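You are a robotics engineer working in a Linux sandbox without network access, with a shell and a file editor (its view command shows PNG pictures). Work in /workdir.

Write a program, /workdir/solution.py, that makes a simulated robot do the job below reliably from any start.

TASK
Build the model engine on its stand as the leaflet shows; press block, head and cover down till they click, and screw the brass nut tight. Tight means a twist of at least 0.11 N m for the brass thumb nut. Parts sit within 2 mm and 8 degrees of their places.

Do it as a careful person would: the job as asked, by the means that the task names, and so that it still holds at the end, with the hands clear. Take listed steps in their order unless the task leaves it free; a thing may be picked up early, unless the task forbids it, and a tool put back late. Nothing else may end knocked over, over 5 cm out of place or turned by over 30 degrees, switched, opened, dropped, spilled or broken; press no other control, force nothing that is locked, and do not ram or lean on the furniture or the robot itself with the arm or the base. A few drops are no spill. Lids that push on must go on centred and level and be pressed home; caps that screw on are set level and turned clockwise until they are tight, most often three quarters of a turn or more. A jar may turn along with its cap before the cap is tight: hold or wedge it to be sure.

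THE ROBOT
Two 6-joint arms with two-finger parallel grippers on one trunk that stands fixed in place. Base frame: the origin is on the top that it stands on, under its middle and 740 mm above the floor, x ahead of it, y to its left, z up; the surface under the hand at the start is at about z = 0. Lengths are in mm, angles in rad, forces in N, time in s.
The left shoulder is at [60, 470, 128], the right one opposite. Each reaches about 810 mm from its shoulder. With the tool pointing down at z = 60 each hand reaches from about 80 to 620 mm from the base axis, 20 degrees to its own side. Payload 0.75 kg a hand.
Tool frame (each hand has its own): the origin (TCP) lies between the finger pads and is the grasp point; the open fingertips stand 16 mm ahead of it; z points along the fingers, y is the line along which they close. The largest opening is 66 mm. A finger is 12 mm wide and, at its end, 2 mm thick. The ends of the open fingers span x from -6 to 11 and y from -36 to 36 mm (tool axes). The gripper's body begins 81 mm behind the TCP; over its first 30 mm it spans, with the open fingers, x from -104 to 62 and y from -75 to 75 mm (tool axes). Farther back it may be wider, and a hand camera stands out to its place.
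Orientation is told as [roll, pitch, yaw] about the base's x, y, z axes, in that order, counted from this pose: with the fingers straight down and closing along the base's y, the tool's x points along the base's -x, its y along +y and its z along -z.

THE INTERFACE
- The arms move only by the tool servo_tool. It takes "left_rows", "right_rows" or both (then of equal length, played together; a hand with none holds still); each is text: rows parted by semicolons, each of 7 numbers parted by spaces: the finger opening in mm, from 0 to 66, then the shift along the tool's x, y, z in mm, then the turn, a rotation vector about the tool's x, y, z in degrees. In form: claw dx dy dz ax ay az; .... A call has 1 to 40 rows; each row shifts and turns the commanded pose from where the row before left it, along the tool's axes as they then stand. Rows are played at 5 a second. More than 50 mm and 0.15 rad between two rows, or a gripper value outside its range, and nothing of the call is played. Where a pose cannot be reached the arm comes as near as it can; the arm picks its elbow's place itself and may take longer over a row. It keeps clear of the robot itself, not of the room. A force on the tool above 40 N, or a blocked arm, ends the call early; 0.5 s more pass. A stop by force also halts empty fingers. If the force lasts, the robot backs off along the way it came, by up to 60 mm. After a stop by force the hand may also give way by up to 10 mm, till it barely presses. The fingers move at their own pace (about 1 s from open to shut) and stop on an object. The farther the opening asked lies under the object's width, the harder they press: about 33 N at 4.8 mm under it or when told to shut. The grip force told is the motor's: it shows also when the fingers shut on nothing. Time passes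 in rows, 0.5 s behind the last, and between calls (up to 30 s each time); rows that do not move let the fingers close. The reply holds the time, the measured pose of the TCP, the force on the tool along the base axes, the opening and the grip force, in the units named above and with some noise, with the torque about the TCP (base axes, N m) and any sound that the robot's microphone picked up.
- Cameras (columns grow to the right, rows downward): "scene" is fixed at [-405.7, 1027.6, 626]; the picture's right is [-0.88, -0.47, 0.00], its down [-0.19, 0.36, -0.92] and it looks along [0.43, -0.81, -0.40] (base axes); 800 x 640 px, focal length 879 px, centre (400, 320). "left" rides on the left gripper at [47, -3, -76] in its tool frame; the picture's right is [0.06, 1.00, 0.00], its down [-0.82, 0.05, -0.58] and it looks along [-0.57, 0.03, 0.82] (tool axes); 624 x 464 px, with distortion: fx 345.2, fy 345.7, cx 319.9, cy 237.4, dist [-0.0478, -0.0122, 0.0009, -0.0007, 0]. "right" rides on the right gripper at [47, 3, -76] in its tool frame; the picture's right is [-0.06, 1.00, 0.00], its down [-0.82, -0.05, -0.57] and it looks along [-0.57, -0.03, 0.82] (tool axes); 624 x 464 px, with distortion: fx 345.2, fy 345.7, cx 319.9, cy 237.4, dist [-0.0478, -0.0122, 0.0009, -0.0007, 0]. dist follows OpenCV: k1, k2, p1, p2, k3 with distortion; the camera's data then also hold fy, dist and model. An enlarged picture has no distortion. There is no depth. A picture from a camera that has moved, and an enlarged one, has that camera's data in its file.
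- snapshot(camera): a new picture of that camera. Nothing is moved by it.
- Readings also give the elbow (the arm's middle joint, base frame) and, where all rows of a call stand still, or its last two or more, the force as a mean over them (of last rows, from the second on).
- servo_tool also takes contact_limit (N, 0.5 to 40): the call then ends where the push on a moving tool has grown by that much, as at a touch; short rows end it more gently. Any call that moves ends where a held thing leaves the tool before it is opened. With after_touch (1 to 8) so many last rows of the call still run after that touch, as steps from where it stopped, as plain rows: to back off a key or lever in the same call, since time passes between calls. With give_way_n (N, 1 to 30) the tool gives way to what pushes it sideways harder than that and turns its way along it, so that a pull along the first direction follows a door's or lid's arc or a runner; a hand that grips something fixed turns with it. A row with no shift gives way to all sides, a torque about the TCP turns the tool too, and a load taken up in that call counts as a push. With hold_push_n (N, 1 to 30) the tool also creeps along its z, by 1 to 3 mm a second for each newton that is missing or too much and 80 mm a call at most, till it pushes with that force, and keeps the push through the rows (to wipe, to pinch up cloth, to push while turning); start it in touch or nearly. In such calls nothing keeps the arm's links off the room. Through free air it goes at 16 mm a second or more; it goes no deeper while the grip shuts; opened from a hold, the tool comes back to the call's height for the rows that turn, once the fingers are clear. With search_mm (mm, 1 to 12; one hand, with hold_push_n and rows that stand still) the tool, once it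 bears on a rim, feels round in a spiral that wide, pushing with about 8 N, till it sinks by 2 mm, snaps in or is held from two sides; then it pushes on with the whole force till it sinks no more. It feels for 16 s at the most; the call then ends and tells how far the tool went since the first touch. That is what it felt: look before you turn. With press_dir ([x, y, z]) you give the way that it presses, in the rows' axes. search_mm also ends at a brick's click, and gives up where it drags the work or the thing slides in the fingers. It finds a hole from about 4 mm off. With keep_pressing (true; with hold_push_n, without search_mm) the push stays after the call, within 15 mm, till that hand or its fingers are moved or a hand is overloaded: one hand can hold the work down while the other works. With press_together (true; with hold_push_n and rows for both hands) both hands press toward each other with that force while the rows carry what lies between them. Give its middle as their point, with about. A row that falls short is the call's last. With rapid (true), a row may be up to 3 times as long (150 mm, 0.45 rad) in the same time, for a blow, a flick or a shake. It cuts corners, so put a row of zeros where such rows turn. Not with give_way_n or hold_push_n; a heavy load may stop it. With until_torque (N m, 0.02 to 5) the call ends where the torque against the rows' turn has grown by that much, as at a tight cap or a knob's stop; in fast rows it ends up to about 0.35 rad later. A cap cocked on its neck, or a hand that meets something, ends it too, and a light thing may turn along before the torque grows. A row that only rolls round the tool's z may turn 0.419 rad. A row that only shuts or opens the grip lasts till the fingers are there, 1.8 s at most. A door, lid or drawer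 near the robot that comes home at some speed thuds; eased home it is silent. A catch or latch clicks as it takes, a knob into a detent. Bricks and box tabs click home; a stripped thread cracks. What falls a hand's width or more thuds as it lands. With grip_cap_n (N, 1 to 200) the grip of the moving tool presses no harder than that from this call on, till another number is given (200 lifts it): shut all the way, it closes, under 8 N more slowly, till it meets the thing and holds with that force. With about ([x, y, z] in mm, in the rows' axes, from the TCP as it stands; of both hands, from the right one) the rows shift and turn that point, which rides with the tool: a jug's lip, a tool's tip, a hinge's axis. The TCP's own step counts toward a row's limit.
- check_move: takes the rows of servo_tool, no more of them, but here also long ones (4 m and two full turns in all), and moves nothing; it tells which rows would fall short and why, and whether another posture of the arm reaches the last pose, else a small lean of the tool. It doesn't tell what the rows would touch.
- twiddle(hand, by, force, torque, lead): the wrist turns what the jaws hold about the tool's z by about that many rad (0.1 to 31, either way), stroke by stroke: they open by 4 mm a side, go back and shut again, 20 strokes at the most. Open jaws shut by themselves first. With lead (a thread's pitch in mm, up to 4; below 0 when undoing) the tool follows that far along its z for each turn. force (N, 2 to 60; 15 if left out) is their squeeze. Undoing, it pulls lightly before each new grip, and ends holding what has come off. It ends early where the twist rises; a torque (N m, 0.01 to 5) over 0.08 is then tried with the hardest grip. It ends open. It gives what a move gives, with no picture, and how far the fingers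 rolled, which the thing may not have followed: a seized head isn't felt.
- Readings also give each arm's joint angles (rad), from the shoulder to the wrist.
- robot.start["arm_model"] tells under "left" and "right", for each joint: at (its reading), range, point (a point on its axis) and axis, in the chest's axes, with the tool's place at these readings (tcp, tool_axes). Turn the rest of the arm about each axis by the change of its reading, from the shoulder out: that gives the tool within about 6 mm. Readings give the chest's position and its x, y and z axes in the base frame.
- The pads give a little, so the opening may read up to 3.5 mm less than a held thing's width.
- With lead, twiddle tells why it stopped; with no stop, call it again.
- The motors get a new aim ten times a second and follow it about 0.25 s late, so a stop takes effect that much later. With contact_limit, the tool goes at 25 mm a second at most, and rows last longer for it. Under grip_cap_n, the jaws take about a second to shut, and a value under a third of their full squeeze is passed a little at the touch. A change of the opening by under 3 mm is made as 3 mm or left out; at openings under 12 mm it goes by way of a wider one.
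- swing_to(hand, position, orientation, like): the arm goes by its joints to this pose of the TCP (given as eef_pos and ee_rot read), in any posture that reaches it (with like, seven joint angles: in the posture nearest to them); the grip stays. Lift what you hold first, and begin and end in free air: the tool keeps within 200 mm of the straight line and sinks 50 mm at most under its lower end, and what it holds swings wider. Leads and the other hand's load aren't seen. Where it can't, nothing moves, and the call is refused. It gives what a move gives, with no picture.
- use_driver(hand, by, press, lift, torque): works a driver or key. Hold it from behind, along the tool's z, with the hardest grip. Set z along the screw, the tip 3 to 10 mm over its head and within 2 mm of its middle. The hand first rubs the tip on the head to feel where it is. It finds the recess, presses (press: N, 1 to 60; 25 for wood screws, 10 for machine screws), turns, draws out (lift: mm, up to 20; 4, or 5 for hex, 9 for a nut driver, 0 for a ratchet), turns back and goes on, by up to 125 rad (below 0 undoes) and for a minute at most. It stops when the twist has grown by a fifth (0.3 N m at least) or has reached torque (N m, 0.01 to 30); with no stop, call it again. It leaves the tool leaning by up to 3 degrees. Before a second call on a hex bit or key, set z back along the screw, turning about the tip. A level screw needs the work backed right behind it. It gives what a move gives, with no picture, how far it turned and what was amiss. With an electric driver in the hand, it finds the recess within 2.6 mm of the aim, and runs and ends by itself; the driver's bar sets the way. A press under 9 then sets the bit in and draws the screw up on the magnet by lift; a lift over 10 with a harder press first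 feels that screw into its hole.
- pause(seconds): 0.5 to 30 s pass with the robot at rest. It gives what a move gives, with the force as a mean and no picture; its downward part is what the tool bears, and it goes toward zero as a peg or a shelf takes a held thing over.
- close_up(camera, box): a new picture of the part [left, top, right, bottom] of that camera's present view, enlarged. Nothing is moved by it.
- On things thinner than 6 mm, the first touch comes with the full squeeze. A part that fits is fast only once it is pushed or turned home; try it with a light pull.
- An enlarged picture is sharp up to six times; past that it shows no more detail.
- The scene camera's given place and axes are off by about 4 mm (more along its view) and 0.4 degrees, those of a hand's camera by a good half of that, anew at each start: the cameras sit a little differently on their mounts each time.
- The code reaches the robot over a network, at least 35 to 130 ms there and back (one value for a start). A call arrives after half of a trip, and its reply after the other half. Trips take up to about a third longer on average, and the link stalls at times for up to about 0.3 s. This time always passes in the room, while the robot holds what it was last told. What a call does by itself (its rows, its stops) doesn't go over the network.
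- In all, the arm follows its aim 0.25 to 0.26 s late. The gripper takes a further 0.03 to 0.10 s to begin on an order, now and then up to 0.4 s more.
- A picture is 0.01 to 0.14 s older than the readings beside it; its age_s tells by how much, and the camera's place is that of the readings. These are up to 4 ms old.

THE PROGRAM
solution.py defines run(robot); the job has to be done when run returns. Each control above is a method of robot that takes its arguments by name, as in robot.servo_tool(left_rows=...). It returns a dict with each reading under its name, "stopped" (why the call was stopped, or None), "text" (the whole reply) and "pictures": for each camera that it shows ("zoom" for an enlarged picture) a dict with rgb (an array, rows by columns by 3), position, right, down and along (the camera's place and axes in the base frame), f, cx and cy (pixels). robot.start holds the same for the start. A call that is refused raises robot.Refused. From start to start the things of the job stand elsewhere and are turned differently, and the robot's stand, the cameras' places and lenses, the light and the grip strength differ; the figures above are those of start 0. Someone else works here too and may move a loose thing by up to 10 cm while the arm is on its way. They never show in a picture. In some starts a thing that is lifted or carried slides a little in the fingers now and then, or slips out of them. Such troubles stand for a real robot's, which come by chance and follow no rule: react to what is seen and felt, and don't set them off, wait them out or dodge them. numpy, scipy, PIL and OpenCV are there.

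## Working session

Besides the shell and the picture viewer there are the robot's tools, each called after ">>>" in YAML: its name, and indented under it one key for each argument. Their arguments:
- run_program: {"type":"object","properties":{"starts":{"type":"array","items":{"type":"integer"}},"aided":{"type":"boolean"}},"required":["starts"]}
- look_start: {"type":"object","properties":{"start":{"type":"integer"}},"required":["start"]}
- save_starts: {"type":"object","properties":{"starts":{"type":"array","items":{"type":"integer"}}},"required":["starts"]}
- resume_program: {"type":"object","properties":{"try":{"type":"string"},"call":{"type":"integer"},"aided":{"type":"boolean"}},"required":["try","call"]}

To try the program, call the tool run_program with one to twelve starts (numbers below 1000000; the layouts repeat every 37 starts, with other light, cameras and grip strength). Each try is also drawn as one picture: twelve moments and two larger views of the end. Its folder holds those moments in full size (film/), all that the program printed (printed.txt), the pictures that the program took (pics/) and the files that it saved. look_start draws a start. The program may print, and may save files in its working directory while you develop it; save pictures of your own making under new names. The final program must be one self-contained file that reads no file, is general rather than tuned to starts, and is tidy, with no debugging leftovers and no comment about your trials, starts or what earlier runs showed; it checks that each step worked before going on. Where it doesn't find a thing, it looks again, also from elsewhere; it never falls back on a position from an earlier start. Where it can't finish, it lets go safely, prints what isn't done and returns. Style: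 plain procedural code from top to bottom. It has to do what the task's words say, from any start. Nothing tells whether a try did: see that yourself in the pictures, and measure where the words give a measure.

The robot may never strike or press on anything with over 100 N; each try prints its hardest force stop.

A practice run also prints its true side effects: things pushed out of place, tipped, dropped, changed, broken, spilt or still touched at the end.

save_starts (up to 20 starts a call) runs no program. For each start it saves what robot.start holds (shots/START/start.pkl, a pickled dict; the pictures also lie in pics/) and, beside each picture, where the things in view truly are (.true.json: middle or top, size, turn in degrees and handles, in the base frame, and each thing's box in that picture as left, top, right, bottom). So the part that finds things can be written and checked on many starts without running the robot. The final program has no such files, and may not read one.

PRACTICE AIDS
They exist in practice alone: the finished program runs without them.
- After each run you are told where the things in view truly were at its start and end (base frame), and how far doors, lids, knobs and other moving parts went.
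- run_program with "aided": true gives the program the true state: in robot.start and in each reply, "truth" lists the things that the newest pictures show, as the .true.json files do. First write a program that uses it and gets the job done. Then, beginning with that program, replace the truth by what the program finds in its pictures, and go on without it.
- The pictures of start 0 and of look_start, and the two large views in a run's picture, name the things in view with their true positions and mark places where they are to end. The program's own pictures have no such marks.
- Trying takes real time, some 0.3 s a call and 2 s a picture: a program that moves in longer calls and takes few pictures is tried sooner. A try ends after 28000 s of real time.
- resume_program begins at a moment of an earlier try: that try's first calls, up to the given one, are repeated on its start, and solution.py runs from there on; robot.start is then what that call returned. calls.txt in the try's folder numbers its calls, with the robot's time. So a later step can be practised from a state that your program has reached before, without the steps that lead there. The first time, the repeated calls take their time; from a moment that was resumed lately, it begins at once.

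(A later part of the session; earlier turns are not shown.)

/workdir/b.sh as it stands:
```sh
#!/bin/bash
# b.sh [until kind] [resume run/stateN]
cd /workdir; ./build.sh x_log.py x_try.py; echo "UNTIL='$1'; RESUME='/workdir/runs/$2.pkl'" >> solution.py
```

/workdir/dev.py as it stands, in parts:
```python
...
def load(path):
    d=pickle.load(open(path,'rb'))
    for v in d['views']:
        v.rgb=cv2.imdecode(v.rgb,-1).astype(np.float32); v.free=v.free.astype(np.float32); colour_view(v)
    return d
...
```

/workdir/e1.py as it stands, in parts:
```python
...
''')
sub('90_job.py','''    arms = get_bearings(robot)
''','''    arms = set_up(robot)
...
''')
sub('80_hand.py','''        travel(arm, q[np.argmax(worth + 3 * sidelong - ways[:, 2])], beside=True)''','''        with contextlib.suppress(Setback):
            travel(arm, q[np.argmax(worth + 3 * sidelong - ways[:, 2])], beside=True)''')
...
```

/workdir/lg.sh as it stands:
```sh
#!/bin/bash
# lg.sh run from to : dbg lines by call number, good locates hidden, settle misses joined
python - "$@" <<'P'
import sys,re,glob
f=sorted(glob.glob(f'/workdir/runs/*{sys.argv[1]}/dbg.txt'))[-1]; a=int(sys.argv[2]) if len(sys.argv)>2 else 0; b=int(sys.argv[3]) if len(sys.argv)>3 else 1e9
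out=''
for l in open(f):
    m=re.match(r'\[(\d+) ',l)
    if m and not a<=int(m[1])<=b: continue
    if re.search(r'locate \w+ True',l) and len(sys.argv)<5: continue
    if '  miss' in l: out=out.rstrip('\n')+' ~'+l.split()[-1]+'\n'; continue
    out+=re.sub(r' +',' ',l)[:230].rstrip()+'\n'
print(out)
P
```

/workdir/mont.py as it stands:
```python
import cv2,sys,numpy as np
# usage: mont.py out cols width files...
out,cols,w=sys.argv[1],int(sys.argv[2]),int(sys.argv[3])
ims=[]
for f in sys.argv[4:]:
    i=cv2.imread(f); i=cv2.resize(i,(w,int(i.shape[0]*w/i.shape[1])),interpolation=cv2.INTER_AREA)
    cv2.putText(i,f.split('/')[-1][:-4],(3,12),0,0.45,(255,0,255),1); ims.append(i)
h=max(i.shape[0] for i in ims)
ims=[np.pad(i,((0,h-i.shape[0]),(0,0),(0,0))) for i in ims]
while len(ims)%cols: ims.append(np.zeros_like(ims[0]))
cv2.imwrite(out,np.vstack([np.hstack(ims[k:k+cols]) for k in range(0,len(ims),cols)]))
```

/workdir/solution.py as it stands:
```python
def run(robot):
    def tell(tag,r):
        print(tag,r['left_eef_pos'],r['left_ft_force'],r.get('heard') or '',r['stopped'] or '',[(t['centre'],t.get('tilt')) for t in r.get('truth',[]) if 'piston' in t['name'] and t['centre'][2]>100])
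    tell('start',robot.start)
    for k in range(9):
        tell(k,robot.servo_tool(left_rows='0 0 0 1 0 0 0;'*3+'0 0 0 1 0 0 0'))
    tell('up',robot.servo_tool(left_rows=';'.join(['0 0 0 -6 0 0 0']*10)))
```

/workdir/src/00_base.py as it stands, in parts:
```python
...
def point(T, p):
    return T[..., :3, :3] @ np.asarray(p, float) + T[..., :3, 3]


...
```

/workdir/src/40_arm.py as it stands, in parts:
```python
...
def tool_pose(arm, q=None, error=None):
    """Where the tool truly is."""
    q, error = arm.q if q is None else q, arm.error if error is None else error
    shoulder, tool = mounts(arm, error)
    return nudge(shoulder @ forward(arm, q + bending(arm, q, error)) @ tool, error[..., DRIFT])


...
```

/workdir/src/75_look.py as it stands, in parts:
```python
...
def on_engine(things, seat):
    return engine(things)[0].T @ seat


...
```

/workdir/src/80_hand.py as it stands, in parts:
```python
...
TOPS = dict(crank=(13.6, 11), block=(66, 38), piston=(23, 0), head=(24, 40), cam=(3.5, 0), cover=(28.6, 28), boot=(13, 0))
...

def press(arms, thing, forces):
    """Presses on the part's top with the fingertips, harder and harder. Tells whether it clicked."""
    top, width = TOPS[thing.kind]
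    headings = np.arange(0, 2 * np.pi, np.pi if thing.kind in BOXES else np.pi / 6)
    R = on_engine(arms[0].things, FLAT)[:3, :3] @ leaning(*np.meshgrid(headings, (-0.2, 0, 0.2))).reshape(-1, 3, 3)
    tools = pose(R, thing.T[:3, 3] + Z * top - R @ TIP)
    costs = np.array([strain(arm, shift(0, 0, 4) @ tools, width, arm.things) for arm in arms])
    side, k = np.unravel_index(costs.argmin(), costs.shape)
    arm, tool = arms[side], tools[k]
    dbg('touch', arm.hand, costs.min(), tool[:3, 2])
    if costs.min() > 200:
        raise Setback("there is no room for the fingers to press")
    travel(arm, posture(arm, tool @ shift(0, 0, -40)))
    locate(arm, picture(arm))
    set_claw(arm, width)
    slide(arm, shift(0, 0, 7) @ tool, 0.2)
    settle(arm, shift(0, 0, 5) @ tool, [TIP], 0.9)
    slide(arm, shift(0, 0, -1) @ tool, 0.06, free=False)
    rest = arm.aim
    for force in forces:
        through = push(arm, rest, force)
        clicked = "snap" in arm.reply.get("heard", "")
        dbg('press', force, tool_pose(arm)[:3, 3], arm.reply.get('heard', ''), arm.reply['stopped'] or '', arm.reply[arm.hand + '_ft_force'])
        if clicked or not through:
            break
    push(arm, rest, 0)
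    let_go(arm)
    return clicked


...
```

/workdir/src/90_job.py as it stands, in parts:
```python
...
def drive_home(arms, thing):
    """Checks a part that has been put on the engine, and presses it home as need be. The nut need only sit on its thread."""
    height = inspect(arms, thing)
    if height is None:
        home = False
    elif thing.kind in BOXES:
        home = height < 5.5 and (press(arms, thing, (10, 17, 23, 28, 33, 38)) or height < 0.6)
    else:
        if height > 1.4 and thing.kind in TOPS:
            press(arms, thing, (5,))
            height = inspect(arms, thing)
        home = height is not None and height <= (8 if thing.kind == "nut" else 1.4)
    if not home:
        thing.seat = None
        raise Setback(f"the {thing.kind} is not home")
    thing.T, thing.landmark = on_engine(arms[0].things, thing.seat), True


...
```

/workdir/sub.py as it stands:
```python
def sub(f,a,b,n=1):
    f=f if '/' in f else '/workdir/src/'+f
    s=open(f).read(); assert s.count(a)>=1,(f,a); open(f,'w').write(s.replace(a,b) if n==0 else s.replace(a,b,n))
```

>>> resume_program:
  try: "043_start0"
  call: 247
  aided: true

```text
start 0: the program ran to its end; ended at 387 s after 10 calls; force stops 0; side effects: none; picture: runs/045_start0/film.png
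truly, at the start (base frame, mm): crankshaft middle [185.0, 223.0, 34.0], turned -90.0 degrees; piston middle [66.0, 290.0, 14.0], turned 102.0 degrees; piston middle [112.0, 242.0, 36.0], turned -90.0 degrees; piston middle [64.0, 228.0, 23.0], turned -28.0 degrees; piston middle [77.0, 156.0, 22.0], turned -12.0 degrees; camshaft middle [95.0, -313.0, 16.0], turned 180.0 degrees; camshaft middle [208.0, -209.0, 25.0], turned -90.0 degrees; spark plug boot middle [288.0, -261.0, 23.0], turned 173.0 degrees; spark plug boot middle [146.0, -200.0, 23.0], turned 9.0 degrees; spark plug boot middle [33.0, -257.0, 13.0], turned -115.0 degrees; air cleaner middle [327.0, -319.0, 16.0], turned -63.0 degrees; cylinder block middle [305.0, 200.0, 37.0], turned -79.0 degrees; cylinder head middle [311.0, 45.0, 39.0], turned -90.0 degrees; cam cover middle [297.0, -144.0, 24.0], turned 60.0 degrees; brass thumb nut middle [262.0, -303.0, 17.0], turned 119.0 degrees; engine leaflet middle [492.0, 13.0, 133.0], turned -89.0 degrees
truly, at the end (base frame, mm): crankshaft middle [149.0, 5.0, 68.0], turned -90.0 degrees; piston middle [67.0, 291.0, 14.0], turned 101.0 degrees; piston middle [112.0, 242.0, 36.0], turned -90.0 degrees; piston middle [148.0, 46.0, 110.0], turned -53.0 degrees; piston middle [77.0, 156.0, 22.0], turned -12.0 degrees; camshaft middle [95.0, -313.0, 16.0], turned 180.0 degrees; camshaft middle [208.0, -209.0, 25.0], turned -90.0 degrees; spark plug boot middle [73.0, -125.0, 23.0], turned 45.0 degrees; spark plug boot middle [288.0, -261.0, 23.0], turned 173.0 degrees; spark plug boot middle [146.0, -200.0, 23.0], turned 9.0 degrees; spark plug boot middle [33.0, -257.0, 13.0], turned -115.0 degrees; air cleaner middle [327.0, -319.0, 16.0], turned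 -63.0 degrees; cylinder block middle [148.0, 4.0, 106.0], turned -90.0 degrees; cylinder head middle [311.0, 45.0, 39.0], turned -90.0 degrees; cam cover middle [297.0, -144.0, 24.0], turned 60.0 degrees; brass thumb nut middle [262.0, -303.0, 17.0], turned 119.0 degrees
start [144.7, 51.4, 157.1] [4.0, -12.9, 2.4]   [([148.0, 47.0, 117.0], 0)]
0 [144.7, 51.6, 157.0] [2.8, -10.2, 5.9]   [([148.0, 47.0, 117.0], 0)]
1 [144.7, 51.7, 157.0] [2.5, -8.7, 8.5]   [([148.0, 47.0, 117.0], 0)]
2 [144.0, 51.5, 156.6] [2.4, -5.9, 11.4]   [([148.0, 47.0, 116.0], 3)]
3 [143.9, 51.3, 154.9] [2.4, -3.9, 14.5]   [([149.0, 47.0, 114.0], 3)]
4 [144.1, 51.3, 153.5] [1.0, 1.0, 14.8]   [([148.0, 47.0, 113.0], 3)]
5 [143.9, 51.4, 151.3] [0.2, 2.1, 15.0]   [([148.0, 46.0, 111.0], 2)]
6 [143.9, 51.4, 150.8] [1.4, 0.7, 20.3]   [([148.0, 46.0, 110.0], 2)]
7 [144.2, 51.4, 150.5] [0.6, 4.0, 26.7]   [([148.0, 46.0, 110.0], 1)]
8 [144.6, 51.3, 150.3] [-0.6, 5.6, 34.4]   [([148.0, 46.0, 110.0], 0)]
up [143.6, 54.3, 180.1] [-1.7, 2.6, -5.2]   [([148.0, 46.0, 110.0], 0)]
```

```bash
cd /workdir; cat > /tmp/e.py <<'E'
exec(open('sub.py').read())
sub('80_hand.py','''def press(arms, thing, forces):
    """Presses on the part's top with the fingertips, harder and harder. Tells whether it clicked."""
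    top, width = TOPS[thing.kind]
''','''def press(arms, thing):
    """Presses on the part's top with the fingertips, ever harder, till it is down. Tells whether it clicked."""
    top, width = TOPS[thing.kind]
    down = -np.inf if thing.kind in BOXES else on_engine(arms[0].things, thing.seat)[2, 3] + top + 0.8
''')
sub('80_hand.py','''    for force in forces:
''','''    for force in 10, 17, 23, 28, 33, 38:
''')
sub('80_hand.py','''        if clicked or not through:
''','''        if clicked or not through or point(tool_pose(arm), TIP)[2] < down:
''')
sub('90_job.py','press(arms, thing, (10, 17, 23, 28, 33, 38))','press(arms, thing)')
sub('90_job.py','press(arms, thing, (5,))','press(arms, thing)')
E
python /tmp/e.py; ./b.sh; for s in 0 5 6 7 11 16 23; do echo == $s; grep -E "SETBACK|stray\? .*True|CRASH" runs/043_start$s/dbg.txt | grep -v "cannot get at the piston"; done; cat src/75_look.py
```

```text
== 0
[258 385] SETBACK the piston is not home
== 5
[315 452] SETBACK the piston is not home
== 6
== 7
[287 415] SETBACK the piston is not home
== 11
[80 142] stray? piston [-220.88  -68.66   20.58] True
[158 266] stray? piston [-171.16  -68.51   15.47] True
[179 302] SETBACK the piston has moved
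[185 316] SETBACK the piston is not where it was
[282 458] SETBACK the piston is not home
== 16
[326 473] SETBACK the piston is not home
[362 554] SETBACK the piston is not where it was
== 23
[219 337] SETBACK the piston is not home
[255 416] SETBACK the piston is not where it was
# ---------------------------------------------------------------------------------------------------------------------
# Keeping track of where everything is. A landmark is a thing whose pose is settled; a seat, a pose on the sump.
# ---------------------------------------------------------------------------------------------------------------------

STEPS = [("crank", ALONG), ("block", FLAT), *[("piston", shift(x, 0, 42)) for x in BORES], ("head", shift(0, 0, 66)),
         *[("cam", shift(0, y, 99) @ ALONG) for y in (14, -14)], ("cover", shift(0, 0, 90)),
         *[("boot", shift(x, 0, 120.4)) for x in BORES], ("cleaner", shift(0, 58, 103)), ("nut", shift(0, 58, 116.5))]
WORKSPACE = np.array([(-490, -330), (490, 270)])


def make_thing(kind, T, landmark=False, seat=None):
    return Record(kind=kind, T=T, landmark=landmark, seat=seat, astray=False)


def centre(thing):
    return point(thing.T, SHAPES[thing.kind].middle)


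def loose(things, kind=None):
    return [thing for thing in things if thing.kind in HEARTS and not thing.landmark and kind in (None, thing.kind)]


def engine(things):
    """The stand and the parts that are home on it."""
    return [thing for thing in things if thing.landmark and thing.seat is not None]


def on_engine(things, seat):
    return engine(things)[0].T @ seat


def track_engine(things, views):
    """Finds anew where the engine stands, for it may slide on the mat."""
    parts = engine(things)

    def observe(T):
        shown = [moved(part, T @ part.seat) for part in parts]
        return [(view, marks_in(view, shown, others(things, *parts))) for view in views]

    for reach in 2, 12:
        found = fit(observe, parts[0].T, spread((reach, reach, 0.01), (1e-5, 1e-5, reach / 150)))
        dbg('engine %.2f %d' % (found.share, found.support), offset(SUMP, found.T)[[0, 1, 5]] * [1, 1, 1000])
        if found.share > 0.45 and found.support > 50:
            for part in parts:
                part.T = found.T @ part.seat
            return


def note_strays(things, views):
    """Marks the loose parts that the views do not show where they were."""
    for thing in loose(things):
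        if thing.seat is None and likeness(thing.kind, thing.T[None], views)[0][0] < -0.15:
            clear = [without(view, others(things, thing)) for view in views]
            thing.astray = likeness(thing.kind, thing.T[None], clear)[0][0] < -0.15
            dbg('stray?', thing.kind, thing.T[:3, 3], thing.astray)


def take_stock(things, views, low, high):
    """Strikes out the strays, and finds the missing parts between the two corners."""
    note_strays(things, views)
    things[:] = [thing for thing in things if not thing.astray]
    views = [without(view, things) for view in views]
    atop = apply(on_engine(things, FLAT), DICE.uniform((-75, -35, 0), (75, 85, 135), (8000, 3)))
    places = np.vstack([DICE.uniform((*low, -6), (*high, 55), (150000, 3)), atop])
    room = gaps(places[:, None], np.zeros(1), things, 60.0).min(0)
    places = places[(room > 2) & (room < 56)]
    for kind in HEARTS if views else ():
        wanted, untried = sum(step[0] == kind for step in STEPS), places
        for _ in range(wanted + 2):
            if sum(thing.kind == kind for thing in things) < wanted:
                found = find(kind, views, things, sightings(kind, views, things, untried))
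                dbg('stock', kind, found.T[:3, 3], np.array([found.worth, found.match, found.share]))
                if found.worth > 0.1 and found.share > 0.3:
                    things.append(make_thing(kind, found.T))
                    views = [without(view, things[-1:]) for view in views]
                elif kind == "piston":
                    untried = untried[norm(untried - found.T[:3, 3], axis=1) > 20]


def floor_spots(things, low, high):
    spots = DICE.uniform((*low, 5), (*high, 5), (400, 3))
    return spots[~hidden(spots, np.array([0, -60, 500]), [one for one in things if one.kind not in HEARTS])]


def search(arms, near=None):
    """Looks for the parts anew: round one place, or all over the table."""
    things = arms[0].things
    if near is None:
        spots = np.vstack([floor_spots(things, *WORKSPACE), floor_spots(things, -MAT - 40, MAT + 40)])
        take_stock(things, survey(arms, spots, 14, 320), *WORKSPACE)
    else:
        corners = np.clip(near[:2] + [[-150], [150]], *WORKSPACE)
        lookers = arms if abs(near[0]) < 110 else [arms[int(near[0] > 0)]]
        take_stock(things, survey(lookers, floor_spots(things, *corners), 6, 300), *corners)


def set_up(robot):
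    """Gives the two arms. They share one list of things, in which the fixed ones stand at a guess."""
    things = [make_thing("robot", ROUGH_BASE), make_thing("leaflet", shift(0, 175, TABLE)), make_thing("room", FLAT),
              make_thing("mat", FLAT, True), make_thing("plinth", SUMP, True, FLAT), make_thing("sump", SUMP, True, FLAT)]
    arms = [make_arm(robot, hand, things) for hand in ("left", "right")]
    for arm, other in zip(arms, arms[::-1]):
        arm.other = other
        mount_camera(arm)
    return arms


def get_bearings(arms):
    """Finds the mat, the leaflet, the stand and the parts. Tells whether the mat was to be seen."""
    trunk, leaflet, *_ = things = arms[0].things
    inner = floor_spots(things, -MAT - 40, MAT + 40)
    views = survey(arms, inner, 4, 400)
    trunk.T = shift(*np.mean([arm.error[:3] for arm in arms], 0)) @ ROUGH_BASE
    views += survey(arms[::-1], np.vstack([inner, floor_spots(things, *WORKSPACE)]), 10, 340)
    if len(views) < 6:
        return False
    find_leaflet(leaflet, views)
    track_engine(things, views)
    take_stock(things, views, *WORKSPACE)
    return True


def mat_in_view(arm, q):
    """How well the camera would see the mat from each posture, 1 at best."""
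    eyes = tool_pose(arm, q) @ arm.eye.T
    rays = sight(moved(arm.eye, np.eye(4)), np.mgrid[30:624:80, 20:150:60].T) @ np.swapaxes(eyes[:, :3, :3], 1, 2)
    ground = eyes[:, None, :2, 3] + rays[..., :2] * eyes[:, None, 2:3, 3] / np.maximum(-rays[..., 2:], 0.01)
    return np.minimum(2 * (abs(ground) < MAT).all(-1).mean(1), 1)


def prospects(arm, q, thing, screens):
    """How good a look at the part each posture gives, and the way from the part to the camera."""
    skin = apply(thing.T, SHAPES[thing.kind].skin[:30, :3])
    eyes = (tool_pose(arm, q) @ arm.eye.T)[:, :3, 3]
    shown = np.array([1 - hidden(skin, eye, screens).mean() for eye in eyes])
    return 2 * shown / (shown.max() + 0.01) + mat_in_view(arm, q) - rows_to(arm, q) / 60, unit(eyes - centre(thing))


def look_at(arm, thing):
    """A wide and an enlarged view of the part from where the hand is, once the hand's true pose is known."""
    wide = picture(arm)
    located = locate(arm, wide)
    close = picture(arm, centre(thing), 1.15 * SHAPES[thing.kind].radius + 10)
    return Record(located=located, wide=wide, close=without(close, others(arm.things, thing)))


def look_round(arm, thing):
    """Enlarged views of the part from two sides. The wide ones serve to check on all the rest."""
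    looks = []
    for _ in range(2):
        q = outlooks(arm, np.tile(centre(thing), (600, 1)), 190 + SHAPES[thing.kind].radius, 90)[:60]
        if not len(q):
            raise Setback(f"the {arm.hand} camera cannot get at the {thing.kind}")
        worth, ways = prospects(arm, q, thing, others(arm.things, thing))
        worth += sum(np.minimum(angle(ways, unit(look.wide.T[:3, 3] - centre(thing))), 0.9) for look in looks)
        if thing.kind == "cover" and not looks:
            worth += 3 * np.minimum(abs(ways @ thing.T[:3, 0]), 0.65)  # Only its ends tell which way round it is.
        travel(arm, q[np.argmax(worth + np.minimum(angle(ways, Z), 0.7))])
        looks.append(look_at(arm, thing))
    wide = [look.wide for look in looks if look.located]
    note_strays(others(arm.things, thing), wide)
    if thing.seat is not None:
        track_engine(arm.things, wide)
    return [look.close for look in looks]


def examine(arms, thing):
    """Finds a loose part anew, from close by."""
    thing.astray, things = True, others(arms[0].things, thing)
    views = look_round(arms[int(centre(thing)[0] > 0)], thing)
    places = DICE.normal(point(thing.T, Z * HEARTS[thing.kind][1]), 12, (4000, 3))
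    found = find(thing.kind, views, things, [thing.T, *sightings(thing.kind, views, things, places)])
    dbg('examine', thing.kind, np.array([found.match, found.share, found.support, found.T[2, 2]]), found.T[:3, 3], offset(thing.T, found.T)[:3])
    show('ex', views, moved(thing, found.T))
    if found.match < 0.15 or found.share < 0.33 or found.share + found.match / 2 < 0.55:
        raise Setback(f"the {thing.kind} is not where it was")
    thing.T, thing.astray = found.T, False


def refit(thing, guesses, pivot, doubt, views, things):
    """Fits the part to the edges in the views from each guess at its pose, turning it about the pivot (its own frame)."""
    heart, screens = shift(*pivot), others(things, thing)

    def observe(T):
        return [(view, marks_in(view, [moved(thing, T @ inv(heart))], screens)) for view in views]

    for _ in range(2 if thing.kind == "cam" else 1):  # A camshaft may have rolled, and its lobes with it.
        found = max((fit(observe, T @ heart, doubt, starts=48) for T in guesses), key=lambda one: one.support * one.share)
        found.T = found.T @ inv(heart)
        guesses = lookalikes(thing.kind, found.T)
    dbg('refit', thing.kind, len(views), '%.2f %d' % (found.share, found.support), offset(thing.T @ heart, found.T @ heart) * MR)
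    show('fit', views, moved(thing, found.T))
    return found
```

```bash
cd /workdir; sort -k2 -n v/mem.txt | tail -3; free -m; nproc; pgrep -af "mem.txt" | head; df -h /workdir | tail -1; du -sh runs; du -sh runs/043_start6; tail -3 solution.py
```

```text
18:35:13 2194 1790 4.56
18:36:13 2194 1790 4.96
18:36:43 2194 1790 5.33
               total        used        free      shared  buff/cache   available
Mem:            3984         303        3739          13         129        3680
Swap:              0           0           0
2
/dev/vda        252G  7.5G   74G  10% /
5.3G	runs
486M	runs/043_start6
    import resource; dbg('END cpu %.0f mem %d'%(time.process_time(),resource.getrusage(0).ru_maxrss/1024))
UNTIL=RESUME=None
UNTIL=''; RESUME='/workdir/runs/.pkl'
```

>>> run_program:
  starts: [1,2,3,4,8,9,12,13,15,17]
  aided: true

```text
start 1: the program ran to its end; ended at 1798 s after 1207 calls; force stops 1, the hardest at 40 N; side effects: none; picture: runs/046_start1/film.png
truly, at the start (base frame, mm): crankshaft middle [185.0, 223.0, 34.0], turned -90.0 degrees; piston middle [134.0, 330.0, 21.0], turned 35.0 degrees; piston middle [112.0, 242.0, 36.0], turned -90.0 degrees; piston middle [355.0, 240.0, 22.0], turned -98.0 degrees; piston middle [235.0, 372.0, 12.0], turned 40.0 degrees; camshaft middle [158.0, -208.0, 25.0], turned -90.0 degrees; camshaft middle [112.0, -330.0, 9.0], turned -2.0 degrees; spark plug boot middle [78.0, -174.0, 23.0], turned -80.0 degrees; spark plug boot middle [79.0, -36.0, 23.0], turned 32.0 degrees; spark plug boot middle [102.0, -214.0, 25.0], turned -90.0 degrees; spark plug boot middle [102.0, -256.0, 25.0], turned -90.0 degrees; air cleaner middle [384.0, -328.0, 13.0], turned -21.0 degrees;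 cylinder block middle [290.0, 223.0, 48.0], turned -90.0 degrees; cylinder head middle [311.0, 45.0, 39.0], turned -90.0 degrees; cam cover middle [320.0, -135.0, 24.0], turned -90.0 degrees; brass thumb nut middle [237.0, -313.0, 17.0], turned 69.0 degrees
truly, at the end (base frame, mm): crankshaft middle [148.0, 5.0, 68.0], turned -90.0 degrees; camshaft middle [162.0, -4.0, 167.0], turned -90.0 degrees; camshaft middle [133.0, -4.0, 167.0], turned -90.0 degrees; spark plug boot middle [147.0, 47.0, 189.0], turned -54.0 degrees; spark plug boot middle [148.0, -37.0, 189.0], turned -9.0 degrees; spark plug boot middle [148.0, -9.0, 189.0], turned -32.0 degrees; spark plug boot middle [148.0, 18.0, 189.0], turned 162.0 degrees; air cleaner middle [205.0, 4.0, 171.0], turned 17.0 degrees; cylinder block middle [148.0, 5.0, 106.0], turned -90.0 degrees; cylinder head middle [170.0, 5.0, 163.0], turned -90.0 degrees; cam cover middle [148.0, 5.0, 172.0], turned -90.0 degrees; brass thumb nut middle [206.0, 5.0, 185.0], turned 140.0 degrees; engine leaflet middle [491.0, -7.0, 133.0], turned -90.0 degrees; folded blue t-shirt middle [160.0, 703.0, 31.0], turned -89.0 degrees

start 2: the program ran to its end; ended at 4005 s after 2655 calls; force stops 0; side effects: none; picture: runs/046_start2/film.png
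truly, at the start (base frame, mm): crankshaft middle [248.0, 232.0, 28.0], turned -96.0 degrees; piston middle [152.0, 220.0, 21.0], turned -161.0 degrees; piston middle [148.0, 329.0, 14.0], turned 166.0 degrees; piston middle [60.0, 245.0, 14.0], turned -104.0 degrees; piston middle [146.0, 139.0, 21.0], turned -9.0 degrees; camshaft middle [158.0, -208.0, 25.0], turned -90.0 degrees; camshaft middle [268.0, -333.0, 13.0], turned 28.0 degrees; spark plug boot middle [244.0, -187.0, 23.0], turned -170.0 degrees; spark plug boot middle [80.0, 158.0, 23.0], turned -9.0 degrees; spark plug boot middle [112.0, -285.0, 23.0], turned 165.0 degrees; spark plug boot middle [102.0, -256.0, 25.0], turned -90.0 degrees; air cleaner middle [378.0, -294.0, 15.0], turned 133.0 degrees; cylinder block middle [340.0, 195.0, 37.0], turned -87.0 degrees; cylinder head middle [311.0, 45.0, 39.0], turned -90.0 degrees; cam cover middle [320.0, -135.0, 24.0], turned -90.0 degrees; brass thumb nut middle [261.0, -141.0, 17.0], turned -22.0 degrees
truly, at the end (base frame, mm): crankshaft middle [151.0, 7.0, 68.0], turned -89.0 degrees; camshaft middle [137.0, -1.0, 167.0], turned -89.0 degrees; spark plug boot middle [194.0, 23.0, 191.0], turned 23.0 degrees; spark plug boot middle [151.0, 49.0, 189.0], turned 32.0 degrees; spark plug boot middle [152.0, -7.0, 189.0], turned -118.0 degrees; spark plug boot middle [151.0, 22.0, 189.0], turned 35.0 degrees; air cleaner middle [209.0, 9.0, 171.0], turned 146.0 degrees; cylinder block middle [151.0, 7.0, 106.0], turned -89.0 degrees; cylinder head middle [174.0, 8.0, 163.0], turned -89.0 degrees; cam cover middle [151.0, 7.0, 172.0], turned -89.0 degrees; brass thumb nut middle [209.0, 9.0, 185.0], turned -8.0 degrees; engine leaflet middle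 [485.0, 5.0, 133.0], turned -90.0 degrees
Not fitted: boot, boot, cleaner, nut

start 3: the program ran to its end; ended at 1832 s after 1163 calls; force stops 0; side effects: none; picture: runs/046_start3/film.png
truly, at the start (base frame, mm): crankshaft middle [313.0, 247.0, 28.0], turned 85.0 degrees; piston middle [212.0, 290.0, 36.0], turned -90.0 degrees; piston middle [212.0, 242.0, 36.0], turned -90.0 degrees; piston middle [140.0, 122.0, 11.0], turned 9.0 degrees; piston middle [364.0, -70.0, 21.0], turned -117.0 degrees; camshaft middle [199.0, -329.0, 14.0], turned -158.0 degrees; camshaft middle [308.0, -208.0, 25.0], turned -90.0 degrees; spark plug boot middle [235.0, -115.0, 23.0], turned 115.0 degrees; spark plug boot middle [157.0, -144.0, 13.0], turned -67.0 degrees; spark plug boot middle [267.0, -243.0, 23.0], turned 165.0 degrees; spark plug boot middle [235.0, -248.0, 23.0], turned -64.0 degrees; air cleaner middle [482.0, -278.0, 14.0], turned -153.0 degrees; cylinder block middle [425.0, 198.0, 37.0], turned 88.0 degrees; cylinder head middle [411.0, 45.0, 39.0], turned -90.0 degrees; cam cover middle [420.0, -135.0, 24.0], turned -90.0 degrees; brass thumb nut middle [294.0, -303.0, 17.0], turned 100.0 degrees
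truly, at the end (base frame, mm): crankshaft middle [249.0, 6.0, 68.0], turned -90.0 degrees; camshaft middle [235.0, -3.0, 167.0], turned -90.0 degrees; camshaft middle [263.0, -2.0, 167.0], turned -90.0 degrees; spark plug boot middle [249.0, -9.0, 189.0], turned 110.0 degrees; spark plug boot middle [249.0, 47.0, 189.0], turned -25.0 degrees; spark plug boot middle [249.0, -36.0, 189.0], turned -140.0 degrees; spark plug boot middle [248.0, 19.0, 189.0], turned -138.0 degrees; air cleaner middle [306.0, 6.0, 171.0], turned -155.0 degrees; cylinder block middle [249.0, 6.0, 106.0], turned -90.0 degrees; cylinder head middle [271.0, 5.0, 163.0], turned -90.0 degrees; cam cover middle [249.0, 6.0, 172.0], turned -90.0 degrees; brass thumb nut middle [307.0, 5.0, 185.0], turned 33.0 degrees; folded blue t-shirt middle [260.0, 703.0, 31.0], turned -89.0 degrees; folded blue t-shirt middle [263.0, 707.0, 10.0], turned -91.0 degrees; engine project board middle [320.0, 5.0, 20.0], turned -90.0 degrees; engine stand middle [264.0, 5.0, 76.0], turned -90.0 degrees

start 4: the program ran to its end; ended at 674 s after 456 calls; force stops 0; side effects: motor crank broken; picture: runs/046_start4/film.png
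truly, at the start (base frame, mm): crankshaft middle [185.0, 223.0, 34.0], turned -90.0 degrees; piston middle [112.0, 290.0, 36.0], turned -90.0 degrees; piston middle [70.0, 319.0, 22.0], turned 81.0 degrees; piston middle [81.0, 160.0, 22.0], turned -10.0 degrees; camshaft middle [158.0, -209.0, 25.0], turned -90.0 degrees; camshaft middle [208.0, -209.0, 25.0], turned -90.0 degrees; spark plug boot middle [109.0, -321.0, 13.0], turned 14.0 degrees; air cleaner middle [330.0, -302.0, 17.0], turned -119.0 degrees; cylinder block middle [299.0, 217.0, 37.0], turned 104.0 degrees; cylinder head middle [311.0, 45.0, 39.0], turned -90.0 degrees; cam cover middle [300.0, -137.0, 24.0], turned -67.0 degrees; brass thumb nut middle [266.0, -326.0, 8.0], turned -83.0 degrees; engine leaflet middle [492.0, -12.0, 133.0], turned -91.0 degrees; engine project board middle [220.0, 5.0, 20.0], turned -90.0 degrees; engine stand middle [163.0, 5.0, 76.0], turned -90.0 degrees
truly, at the end (base frame, mm): crankshaft middle [-9150.0, 9050.0, -60740.0], turned -90.0 degrees; piston middle [110.0, 291.0, 37.0], turned -90.0 degrees; piston middle [70.0, 317.0, 22.0], turned 81.0 degrees; piston middle [83.0, 160.0, 22.0], turned -10.0 degrees; camshaft middle [158.0, -209.0, 25.0], turned -90.0 degrees; camshaft middle [208.0, -209.0, 25.0], turned -90.0 degrees; spark plug boot middle [109.0, -321.0, 13.0], turned 14.0 degrees; spark plug boot middle [73.0, -113.0, 23.0], turned 96.0 degrees; spark plug boot middle [98.0, -283.0, 23.0], turned 170.0 degrees; spark plug boot middle [102.0, -256.0, 25.0], turned -90.0 degrees; air cleaner middle [330.0, -302.0, 17.0], turned -119.0 degrees; cylinder block middle [299.0, 217.0, 37.0], turned 104.0 degrees; cylinder head middle [311.0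, 45.0, 39.0], turned -90.0 degrees; cam cover middle [300.0, -137.0, 24.0], turned -67.0 degrees; brass thumb nut middle [266.0, -326.0, 8.0], turned -83.0 degrees; engine leaflet middle [492.0, -12.0, 133.0], turned -91.0 degrees
Not fitted: crank, block, piston, piston, piston, piston, head, cam, cam, cover, boot, boot, boot, boot, cleaner, nut
The nut is not tight.

start 8: the program ran to its end; ended at 1742 s after 1139 calls; force stops 0; side effects: none; picture: runs/046_start8/film.png
truly, at the start (base frame, mm): crankshaft middle [285.0, 223.0, 34.0], turned -90.0 degrees; piston middle [212.0, 290.0, 36.0], turned -90.0 degrees; piston middle [180.0, 249.0, 22.0], turned -23.0 degrees; piston middle [360.0, -53.0, 22.0], turned 178.0 degrees; piston middle [172.0, -135.0, 22.0], turned -2.0 degrees; camshaft middle [258.0, -208.0, 25.0], turned -90.0 degrees; camshaft middle [308.0, -208.0, 25.0], turned -90.0 degrees; spark plug boot middle [352.0, -211.0, 23.0], turned 20.0 degrees; spark plug boot middle [365.0, -98.0, 23.0], turned 131.0 degrees; spark plug boot middle [276.0, -312.0, 23.0], turned 68.0 degrees; spark plug boot middle [226.0, -280.0, 23.0], turned -72.0 degrees; air cleaner middle [454.0, -250.0, 17.0], turned 160.0 degrees; cylinder block middle [390.0, 223.0, 48.0], turned -90.0 degrees; cylinder head middle [411.0, 45.0, 39.0], turned -90.0 degrees; cam cover middle [420.0, -135.0, 24.0], turned -90.0 degrees; brass thumb nut middle [155.0, -240.0, 7.0], turned 169.0 degrees
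truly, at the end (base frame, mm): crankshaft middle [250.0, 6.0, 68.0], turned -89.0 degrees; camshaft middle [236.0, -2.0, 167.0], turned -89.0 degrees; camshaft middle [264.0, -3.0, 167.0], turned -89.0 degrees; spark plug boot middle [249.0, 48.0, 189.0], turned -26.0 degrees; spark plug boot middle [250.0, 20.0, 189.0], turned 174.0 degrees; spark plug boot middle [250.0, -8.0, 189.0], turned -16.0 degrees; spark plug boot middle [250.0, -35.0, 189.0], turned -119.0 degrees; air cleaner middle [308.0, 7.0, 171.0], turned -145.0 degrees; cylinder block middle [250.0, 6.0, 106.0], turned -89.0 degrees; cylinder head middle [272.0, 7.0, 163.0], turned -89.0 degrees; cam cover middle [250.0, 6.0, 172.0], turned -89.0 degrees; brass thumb nut middle [308.0, 7.0, 185.0], turned 63.0 degrees; engine project board middle [320.0, 5.0, 20.0], turned -90.0 degrees; engine stand middle [265.0, 7.0, 76.0], turned -89.0 degrees

start 9: the program ran to its end; ended at 2018 s after 1368 calls; force stops 0; side effects: none; picture: runs/046_start9/film.png
truly, at the start (base frame, mm): crankshaft middle [185.0, 223.0, 34.0], turned -90.0 degrees; piston middle [112.0, 290.0, 36.0], turned -90.0 degrees; piston middle [112.0, 242.0, 36.0], turned -90.0 degrees; piston middle [112.0, 194.0, 36.0], turned -90.0 degrees; piston middle [60.0, 220.0, 23.0], turned -113.0 degrees; camshaft middle [158.0, -209.0, 25.0], turned -90.0 degrees; camshaft middle [208.0, -208.0, 25.0], turned -90.0 degrees; spark plug boot middle [157.0, 158.0, 17.0], turned 48.0 degrees; spark plug boot middle [256.0, -109.0, 23.0], turned 156.0 degrees; spark plug boot middle [123.0, -222.0, 23.0], turned -175.0 degrees; air cleaner middle [350.0, -259.0, 17.0], turned -15.0 degrees; cylinder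 block middle [303.0, 175.0, 37.0], turned 5.0 degrees; cylinder head middle [311.0, 45.0, 39.0], turned -90.0 degrees; cam cover middle [320.0, -135.0, 24.0], turned -90.0 degrees; brass thumb nut middle [275.0, -241.0, 17.0], turned 150.0 degrees; engine leaflet middle [496.0, -15.0, 133.0], turned -91.0 degrees
truly, at the end (base frame, mm): crankshaft middle [149.0, 4.0, 68.0], turned -90.0 degrees; camshaft middle [135.0, -4.0, 167.0], turned -90.0 degrees; camshaft middle [163.0, -3.0, 167.0], turned -90.0 degrees; spark plug boot middle [148.0, -37.0, 189.0], turned -157.0 degrees; spark plug boot middle [149.0, 47.0, 189.0], turned 90.0 degrees; spark plug boot middle [148.0, -9.0, 189.0], turned 138.0 degrees; spark plug boot middle [149.0, 19.0, 189.0], turned 179.0 degrees; air cleaner middle [207.0, 4.0, 171.0], turned 57.0 degrees; cylinder block middle [149.0, 5.0, 106.0], turned -90.0 degrees; cylinder head middle [171.0, 5.0, 163.0], turned -90.0 degrees; cam cover middle [149.0, 5.0, 172.0], turned -90.0 degrees; brass thumb nut middle [207.0, 5.0, 185.0], turned 99.0 degrees; engine leaflet middle [496.0, -15.0, 133.0], turned -91.0 degrees

start 12: the program ran to its end; ended at 1764 s after 1159 calls; force stops 0; side effects: none; picture: runs/046_start12/film.png
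truly, at the start (base frame, mm): crankshaft middle [285.0, 223.0, 34.0], turned -90.0 degrees; piston middle [158.0, 302.0, 14.0], turned -76.0 degrees; piston middle [212.0, 242.0, 36.0], turned -90.0 degrees; piston middle [125.0, 227.0, 12.0], turned 157.0 degrees; piston middle [181.0, 145.0, 21.0], turned 9.0 degrees; camshaft middle [258.0, -208.0, 25.0], turned -90.0 degrees; camshaft middle [308.0, -209.0, 25.0], turned -90.0 degrees; spark plug boot middle [276.0, 124.0, 23.0], turned 72.0 degrees; spark plug boot middle [344.0, -139.0, 23.0], turned 143.0 degrees; spark plug boot middle [202.0, -214.0, 25.0], turned -90.0 degrees; spark plug boot middle [247.0, -344.0, 7.0], turned 75.0 degrees; air cleaner middle [210.0, -325.0, 14.0], turned -3.0 degrees; cylinder block middle [390.0, 223.0, 48.0], turned -90.0 degrees; cylinder head middle [411.0, 45.0, 39.0], turned -90.0 degrees; cam cover middle [420.0, -135.0, 24.0], turned -90.0 degrees; brass thumb nut middle [455.0, -260.0, 17.0], turned -92.0 degrees
truly, at the end (base frame, mm): crankshaft middle [250.0, 5.0, 68.0], turned -89.0 degrees; camshaft middle [236.0, -3.0, 167.0], turned -89.0 degrees; camshaft middle [264.0, -2.0, 167.0], turned -89.0 degrees; spark plug boot middle [249.0, 47.0, 189.0], turned 90.0 degrees; spark plug boot middle [250.0, 19.0, 189.0], turned 67.0 degrees; spark plug boot middle [250.0, -8.0, 189.0], turned -178.0 degrees; spark plug boot middle [250.0, -36.0, 189.0], turned -39.0 degrees; air cleaner middle [308.0, 6.0, 171.0], turned 126.0 degrees; cylinder block middle [250.0, 5.0, 106.0], turned -89.0 degrees; cylinder head middle [272.0, 6.0, 163.0], turned -89.0 degrees; cam cover middle [250.0, 5.0, 172.0], turned -89.0 degrees; brass thumb nut middle [308.0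, 6.0, 185.0], turned -175.0 degrees; engine project board middle [320.0, 5.0, 20.0], turned -90.0 degrees; engine stand middle [265.0, 5.0, 76.0], turned -89.0 degrees

start 13: the program ran to its end; ended at 1727 s after 1064 calls; force stops 0; side effects: none; picture: runs/046_start13/film.png
truly, at the start (base frame, mm): crankshaft middle [185.0, 223.0, 34.0], turned -90.0 degrees; piston middle [112.0, 290.0, 36.0], turned -90.0 degrees; piston middle [112.0, 242.0, 36.0], turned -90.0 degrees; piston middle [232.0, 154.0, 22.0], turned -91.0 degrees; piston middle [58.0, 159.0, 23.0], turned -133.0 degrees; camshaft middle [158.0, -209.0, 25.0], turned -90.0 degrees; camshaft middle [208.0, -209.0, 25.0], turned -90.0 degrees; spark plug boot middle [77.0, -295.0, 23.0], turned 132.0 degrees; spark plug boot middle [242.0, -234.0, 23.0], turned -24.0 degrees; spark plug boot middle [29.0, -216.0, 7.0], turned 102.0 degrees; spark plug boot middle [102.0, -256.0, 25.0], turned -90.0 degrees; air cleaner middle [365.0, -274.0, 17.0], turned -49.0 degrees; cylinder block middle [290.0, 223.0, 48.0], turned -90.0 degrees; cylinder head middle [311.0, 45.0, 39.0], turned -90.0 degrees; cam cover middle [320.0, -135.0, 24.0], turned -90.0 degrees; brass thumb nut middle [253.0, -149.0, 17.0], turned 103.0 degrees
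truly, at the end (base frame, mm): crankshaft middle [149.0, 5.0, 68.0], turned -90.0 degrees; camshaft middle [135.0, -3.0, 167.0], turned -90.0 degrees; camshaft middle [163.0, -2.0, 167.0], turned -90.0 degrees; spark plug boot middle [149.0, 19.0, 189.0], turned 30.0 degrees; spark plug boot middle [149.0, 47.0, 189.0], turned -147.0 degrees; spark plug boot middle [150.0, -36.0, 189.0], turned 79.0 degrees; spark plug boot middle [150.0, -8.0, 189.0], turned 1.0 degrees; air cleaner middle [207.0, 5.0, 171.0], turned -24.0 degrees; cylinder block middle [149.0, 5.0, 106.0], turned -90.0 degrees; cylinder head middle [172.0, 5.0, 163.0], turned -90.0 degrees; cam cover middle [149.0, 5.0, 172.0], turned -90.0 degrees; brass thumb nut middle [207.0, 6.0, 185.0], turned 45.0 degrees; engine leaflet middle [494.0, 24.0, 133.0], turned -88.0 degrees; folded blue t-shirt middle [160.0, 703.0, 31.0], turned -89.0 degrees

start 15: the program ran to its end; ended at 1817 s after 1204 calls; force stops 0; side effects: none; picture: runs/046_start15/film.png
truly, at the start (base frame, mm): crankshaft middle [185.0, 223.0, 34.0], turned -90.0 degrees; piston middle [81.0, 299.0, 21.0], turned -162.0 degrees; piston middle [112.0, 242.0, 36.0], turned -90.0 degrees; piston middle [354.0, 249.0, 22.0], turned -148.0 degrees; piston middle [174.0, 332.0, 23.0], turned -6.0 degrees; camshaft middle [158.0, -209.0, 25.0], turned -90.0 degrees; camshaft middle [208.0, -209.0, 25.0], turned -90.0 degrees; spark plug boot middle [251.0, -88.0, 23.0], turned 144.0 degrees; spark plug boot middle [102.0, -214.0, 25.0], turned -90.0 degrees; spark plug boot middle [118.0, -310.0, 23.0], turned 31.0 degrees; air cleaner middle [384.0, -257.0, 13.0], turned 168.0 degrees; cylinder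 block middle [290.0, 223.0, 48.0], turned -90.0 degrees; cylinder head middle [311.0, 45.0, 39.0], turned -90.0 degrees; cam cover middle [320.0, -135.0, 24.0], turned -90.0 degrees; brass thumb nut middle [313.0, -305.0, 17.0], turned 165.0 degrees; engine leaflet middle [491.0, 17.0, 133.0], turned -89.0 degrees
truly, at the end (base frame, mm): crankshaft middle [149.0, 4.0, 68.0], turned -90.0 degrees; camshaft middle [135.0, -3.0, 167.0], turned -90.0 degrees; camshaft middle [163.0, -5.0, 167.0], turned -90.0 degrees; spark plug boot middle [149.0, 46.0, 189.0], turned 93.0 degrees; spark plug boot middle [149.0, -10.0, 189.0], turned -146.0 degrees; spark plug boot middle [149.0, -38.0, 189.0], turned -49.0 degrees; spark plug boot middle [149.0, 18.0, 189.0], turned -68.0 degrees; air cleaner middle [206.0, 4.0, 171.0], turned 165.0 degrees; cylinder block middle [149.0, 4.0, 106.0], turned -90.0 degrees; cylinder head middle [172.0, 4.0, 163.0], turned -90.0 degrees; cam cover middle [149.0, 4.0, 172.0], turned -90.0 degrees; brass thumb nut middle [207.0, 4.0, 185.0], turned 99.0 degrees; engine leaflet middle [491.0, 17.0, 133.0], turned -89.0 degrees

start 17: the program ran to its end; ended at 1896 s after 1191 calls; force stops 0; side effects: none; picture: runs/046_start17/film.png
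truly, at the start (base frame, mm): crankshaft middle [285.0, 223.0, 34.0], turned -90.0 degrees; piston middle [313.0, 378.0, 11.0], turned 156.0 degrees; piston middle [212.0, 242.0, 36.0], turned -90.0 degrees; piston middle [157.0, -133.0, 23.0], turned 122.0 degrees; piston middle [181.0, 144.0, 21.0], turned -180.0 degrees; camshaft middle [258.0, -209.0, 25.0], turned -90.0 degrees; camshaft middle [308.0, -208.0, 25.0], turned -90.0 degrees; spark plug boot middle [246.0, -185.0, 23.0], turned 120.0 degrees; spark plug boot middle [357.0, -95.0, 23.0], turned 107.0 degrees; spark plug boot middle [241.0, -326.0, 10.0], turned -90.0 degrees; spark plug boot middle [190.0, -309.0, 23.0], turned 157.0 degrees; air cleaner middle [443.0, -314.0, 17.0], turned -133.0 degrees; cylinder block middle [400.0, 183.0, 37.0], turned -30.0 degrees; cylinder head middle [411.0, 45.0, 39.0], turned -90.0 degrees; cam cover middle [420.0, -135.0, 24.0], turned -90.0 degrees; brass thumb nut middle [368.0, -237.0, 17.0], turned -92.0 degrees
truly, at the end (base frame, mm): crankshaft middle [250.0, 6.0, 68.0], turned -89.0 degrees; camshaft middle [235.0, -2.0, 167.0], turned -89.0 degrees; camshaft middle [263.0, -1.0, 167.0], turned -89.0 degrees; spark plug boot middle [250.0, -35.0, 189.0], turned 161.0 degrees; spark plug boot middle [249.0, 49.0, 189.0], turned 94.0 degrees; spark plug boot middle [250.0, -7.0, 189.0], turned -55.0 degrees; spark plug boot middle [249.0, 21.0, 189.0], turned 42.0 degrees; air cleaner middle [308.0, 7.0, 171.0], turned 146.0 degrees; cylinder block middle [249.0, 7.0, 106.0], turned -89.0 degrees; cylinder head middle [272.0, 7.0, 163.0], turned -90.0 degrees; cam cover middle [249.0, 7.0, 172.0], turned -90.0 degrees; brass thumb nut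 middle [307.0, 8.0, 185.0], turned -169.0 degrees; folded blue t-shirt middle [260.0, 703.0, 31.0], turned -89.0 degrees; folded blue t-shirt middle [263.0, 707.0, 10.0], turned -91.0 degrees; engine project board middle [320.0, 5.0, 20.0], turned -90.0 degrees; engine stand middle [264.0, 7.0, 76.0], turned -89.0 degrees
```

```bash
cd /workdir; sort -k2 -n v/mem.txt | tail -1; for s in 1 2 3 4 8 9 12 13 15 17; do echo == $s; grep -E "SETBACK|stray\? .*True|CRASH|thud|crash|pop" runs/046_start$s/dbg.txt | cut -c1-150| head -12; done; ./lg.sh 046_start4 30 110 | head -50
```

```text
20:15:46 2957 1027 2.37
== 1
== 2
[1251 1914] SETBACK the boot is not home
[1257 1926] SETBACK the boot is not where it was
[1276 1964] SETBACK the boot is not where it was
[1290 1996] stray? boot [ 31.78 -31.49 146.24] True
[1367 2100] SETBACK the boot does not go in
[1400 2143] SETBACK the boot is not where it was
[1420 2179] SETBACK the boot is not where it was
[1519 2316] SETBACK the boot does not go in
[1625 2444] SETBACK the boot does not go in
[1736 2569] SETBACK the boot does not go in
[1841 2690] SETBACK the boot does not go in
[1946 2811] SETBACK the boot does not go in
== 3
[428 653] SETBACK the head has moved
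== 4
[50 105] SETBACK the crank has slipped from the fingers
[95 157] SETBACK no loose crank is to be seen
[125 194] SETBACK no loose crank is to be seen
[155 252] SETBACK no loose crank is to be seen
[185 295] SETBACK no loose crank is to be seen
[215 335] SETBACK no loose crank is to be seen
[245 374] SETBACK no loose crank is to be seen
[275 422] SETBACK no loose crank is to be seen
[305 459] SETBACK no loose crank is to be seen
[335 497] SETBACK no loose crank is to be seen
[365 536] SETBACK no loose crank is to be seen
[395 579] SETBACK no loose crank is to be seen
== 8
== 9
[569 802] SETBACK the cover has moved
[654 893] SETBACK the cover does not go in
[695 956] SETBACK the cover has slipped from the fingers
== 12
== 13
[87 165] SETBACK the block has moved
== 15
[306 433] SETBACK something is under the left hand
== 17
[32 49] engine 0.58 4105 [-0.14 0.01 1.3 ]
[32 49] stock block [-203.56 43.17 27.01] [0.54 0.8 0.67]
[32 49] stock cover [141.69 80.2 0.02] [0.42 0.56 0.74]
[32 49] stock head [-40.15 68.3 -0.94] [0.57 0.79 0.72]
[32 49] stock crank [-218.16 -34.79 24.14] [0.27 0.44 0.61]
[32 49] stock cleaner [306.69 110.28 7.14] [0.56 0.78 0.72]
[32 49] stock cam [204.83 -11.89 14.79] [0.34 0.64 0.53]
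[32 49] stock cam [204.72 -63.5 15.42] [0.33 0.57 0.58]
[32 49] stock piston [-283.44 -107.71 27.28] [0.3 0.57 0.52]
[32 49] stock piston [-155.4 -138.84 10.98] [0.27 0.57 0.48]
[32 49] stock piston [-312.96 -149.77 13.62] [0.21 0.5 0.48]
[32 49] stock piston [-83.18 -28.46 8.76] [0.11 0.57 0.19]
[32 49] stock piston [-73.3 -45.48 14.13] [0.11 0.45 0.24]
[32 49] stock piston [-84.53 -45.58 23.22] [0.12 0.55 0.22]
[32 49] stock nut [330.37 46.77 -1.51] [0.55 0.8 0.69]
[32 49] stock boot [ 117.8 -146.77 12.97] [0.48 0.71 0.67]
[32 49] stock boot [ 287.52 -121.98 12.84] [0.47 0.77 0.6 ]
[32 49] stock boot [ 260.66 -118.08 15.08] [0.44 0.76 0.58]
[32 49] stock boot [ 324.96 -110.94 2.14] [0.41 0.73 0.56]
[32 49] === STEP crank
[38 85] examine crank [ 0.25 0.63 673.94 0.01] [-218.14 -34.79 24.03] [ 0.02 -0. -0.11]
[38 85] PLAN crank 8.5 left 27 [ 0.01 -0.2 -0.98] True
[41 93] refit crank 1 0.64 290 [-0.3 -0.12 0.27 -0.19 1.62 -2.79] ~2.82 ~1.08 ~1.71 ~1.37 ~0.59
[47 100] take [-0.34 -0.47 0.44 -0.24 -1.69 -1.58]
[49 103] width 26.7 33.6
[50 105] SETBACK the crank has slipped from the fingers
[66 122] stock crank [0. 0. 0.] [0. 0. 0.]
[66 122] stock crank [0. 0. 0.] [0. 0. 0.]
[66 122] stock crank [0. 0. 0.] [0. 0. 0.]
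[66 122] stock piston [-279.95 -117.57 22.53] [0.14 0.4 0.36]
[95 157] stock crank [0. 0. 0.] [0. 0. 0.]
[95 157] stock crank [0. 0. 0.] [0. 0. 0.]
[95 157] stock crank [0. 0. 0.] [0. 0. 0.]
[95 157] SETBACK no loose crank is to be seen
```

```bash
cd /workdir; cat > ct.py <<'E'
import sys,pickle
run=sys.argv[1]; a=int(sys.argv[2]); b=int(sys.argv[3]); names=sys.argv[4].split(','); n0=int(sys.argv[5]) if len(sys.argv)>5 else 0
f=open(f'/workdir/runs/{run}/log.pkl','rb'); n=n0-1; seen=set()
while n<b:
    try: name,k,r=pickle.load(f)
    except Exception: break
    n+=1
    if n>=a and name in('servo_tool','pause'):
        h='left' if 'left_rows' in k else 'right'; rows=k.get(h+'_rows','p').split(';')
        T=[(t['name'].split()[-1][:5],*map(int,t['centre']),int(t['yaw']),t.get('tilt')) for t in r.get('truth',[]) if any(x in t['name'] for x in names)]
        new=[t for t in T if t not in seen]; seen=set(T)
        if name=='pause' and not new: continue
        print(n,'%.0f'%r['t'],h[0],len(rows),rows[0].split()[0][:4],*[f'{x}={y}' for x,y in k.items() if 'rows' not in x],'w',r[h+'_width'],r[h+'_grip_force'],'F',*r[h+'_ft_force'],r.get('heard') or '',(r['stopped'] or '')[:60],*new)
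E
python ct.py 046_start4 41 51 crank,piston; python mont.py v/a.png 3 600 runs/046_start4/s0038* runs/046_start4/s0041*
```

```text
42 95 l 2 39.0 w 38.9 0.1 F 2.1 -2.0 3.0   ('crank', 185, 223, 34, -90, 0) ('pisto', 112, 290, 36, -90, 0) ('pisto', 186, 410, 23, -125, 180) ('pisto', 70, 319, 22, 81, 90) ('pisto', 81, 160, 22, -10, 90)
43 96 l 4 39.0 w 38.9 0.1 F 1.9 -2.3 4.7  
44 97 l 2 39.0 w 38.9 0.1 F 1.1 -2.8 1.9  
45 98 l 4 39.0 w 38.9 0.0 F 1.2 -1.1 4.6  
46 99 l 2 39.0 w 38.9 0.1 F 1.0 -0.7 4.8  
47 100 l 2 39.0 w 38.9 0.1 F 1.2 -0.5 4.7  
48 102 l 2 0.00 grip_cap_n=200 w 26.7 32.5 F 0.5 0.8 2.1   ('pisto', 70, 317, 22, 81, 90) ('pisto', 83, 160, 22, -10, 90)
49 103 l 2 0.00 grip_cap_n=200 w 26.7 33.6 F 0.5 0.5 2.5  
50 105 l 8 0.00 w 0.0 25.6 F -2.2 2.5 0.3 crash stopped in row 4 (left hand): the held thing left the tool;  ('crank', -9150, 9050, -60740, -90, 0) ('pisto', 110, 291, 37, -90, 4)
51 106 l 2 5.50 w 6.1 0.1 F 1.5 -2.1 1.6  
```

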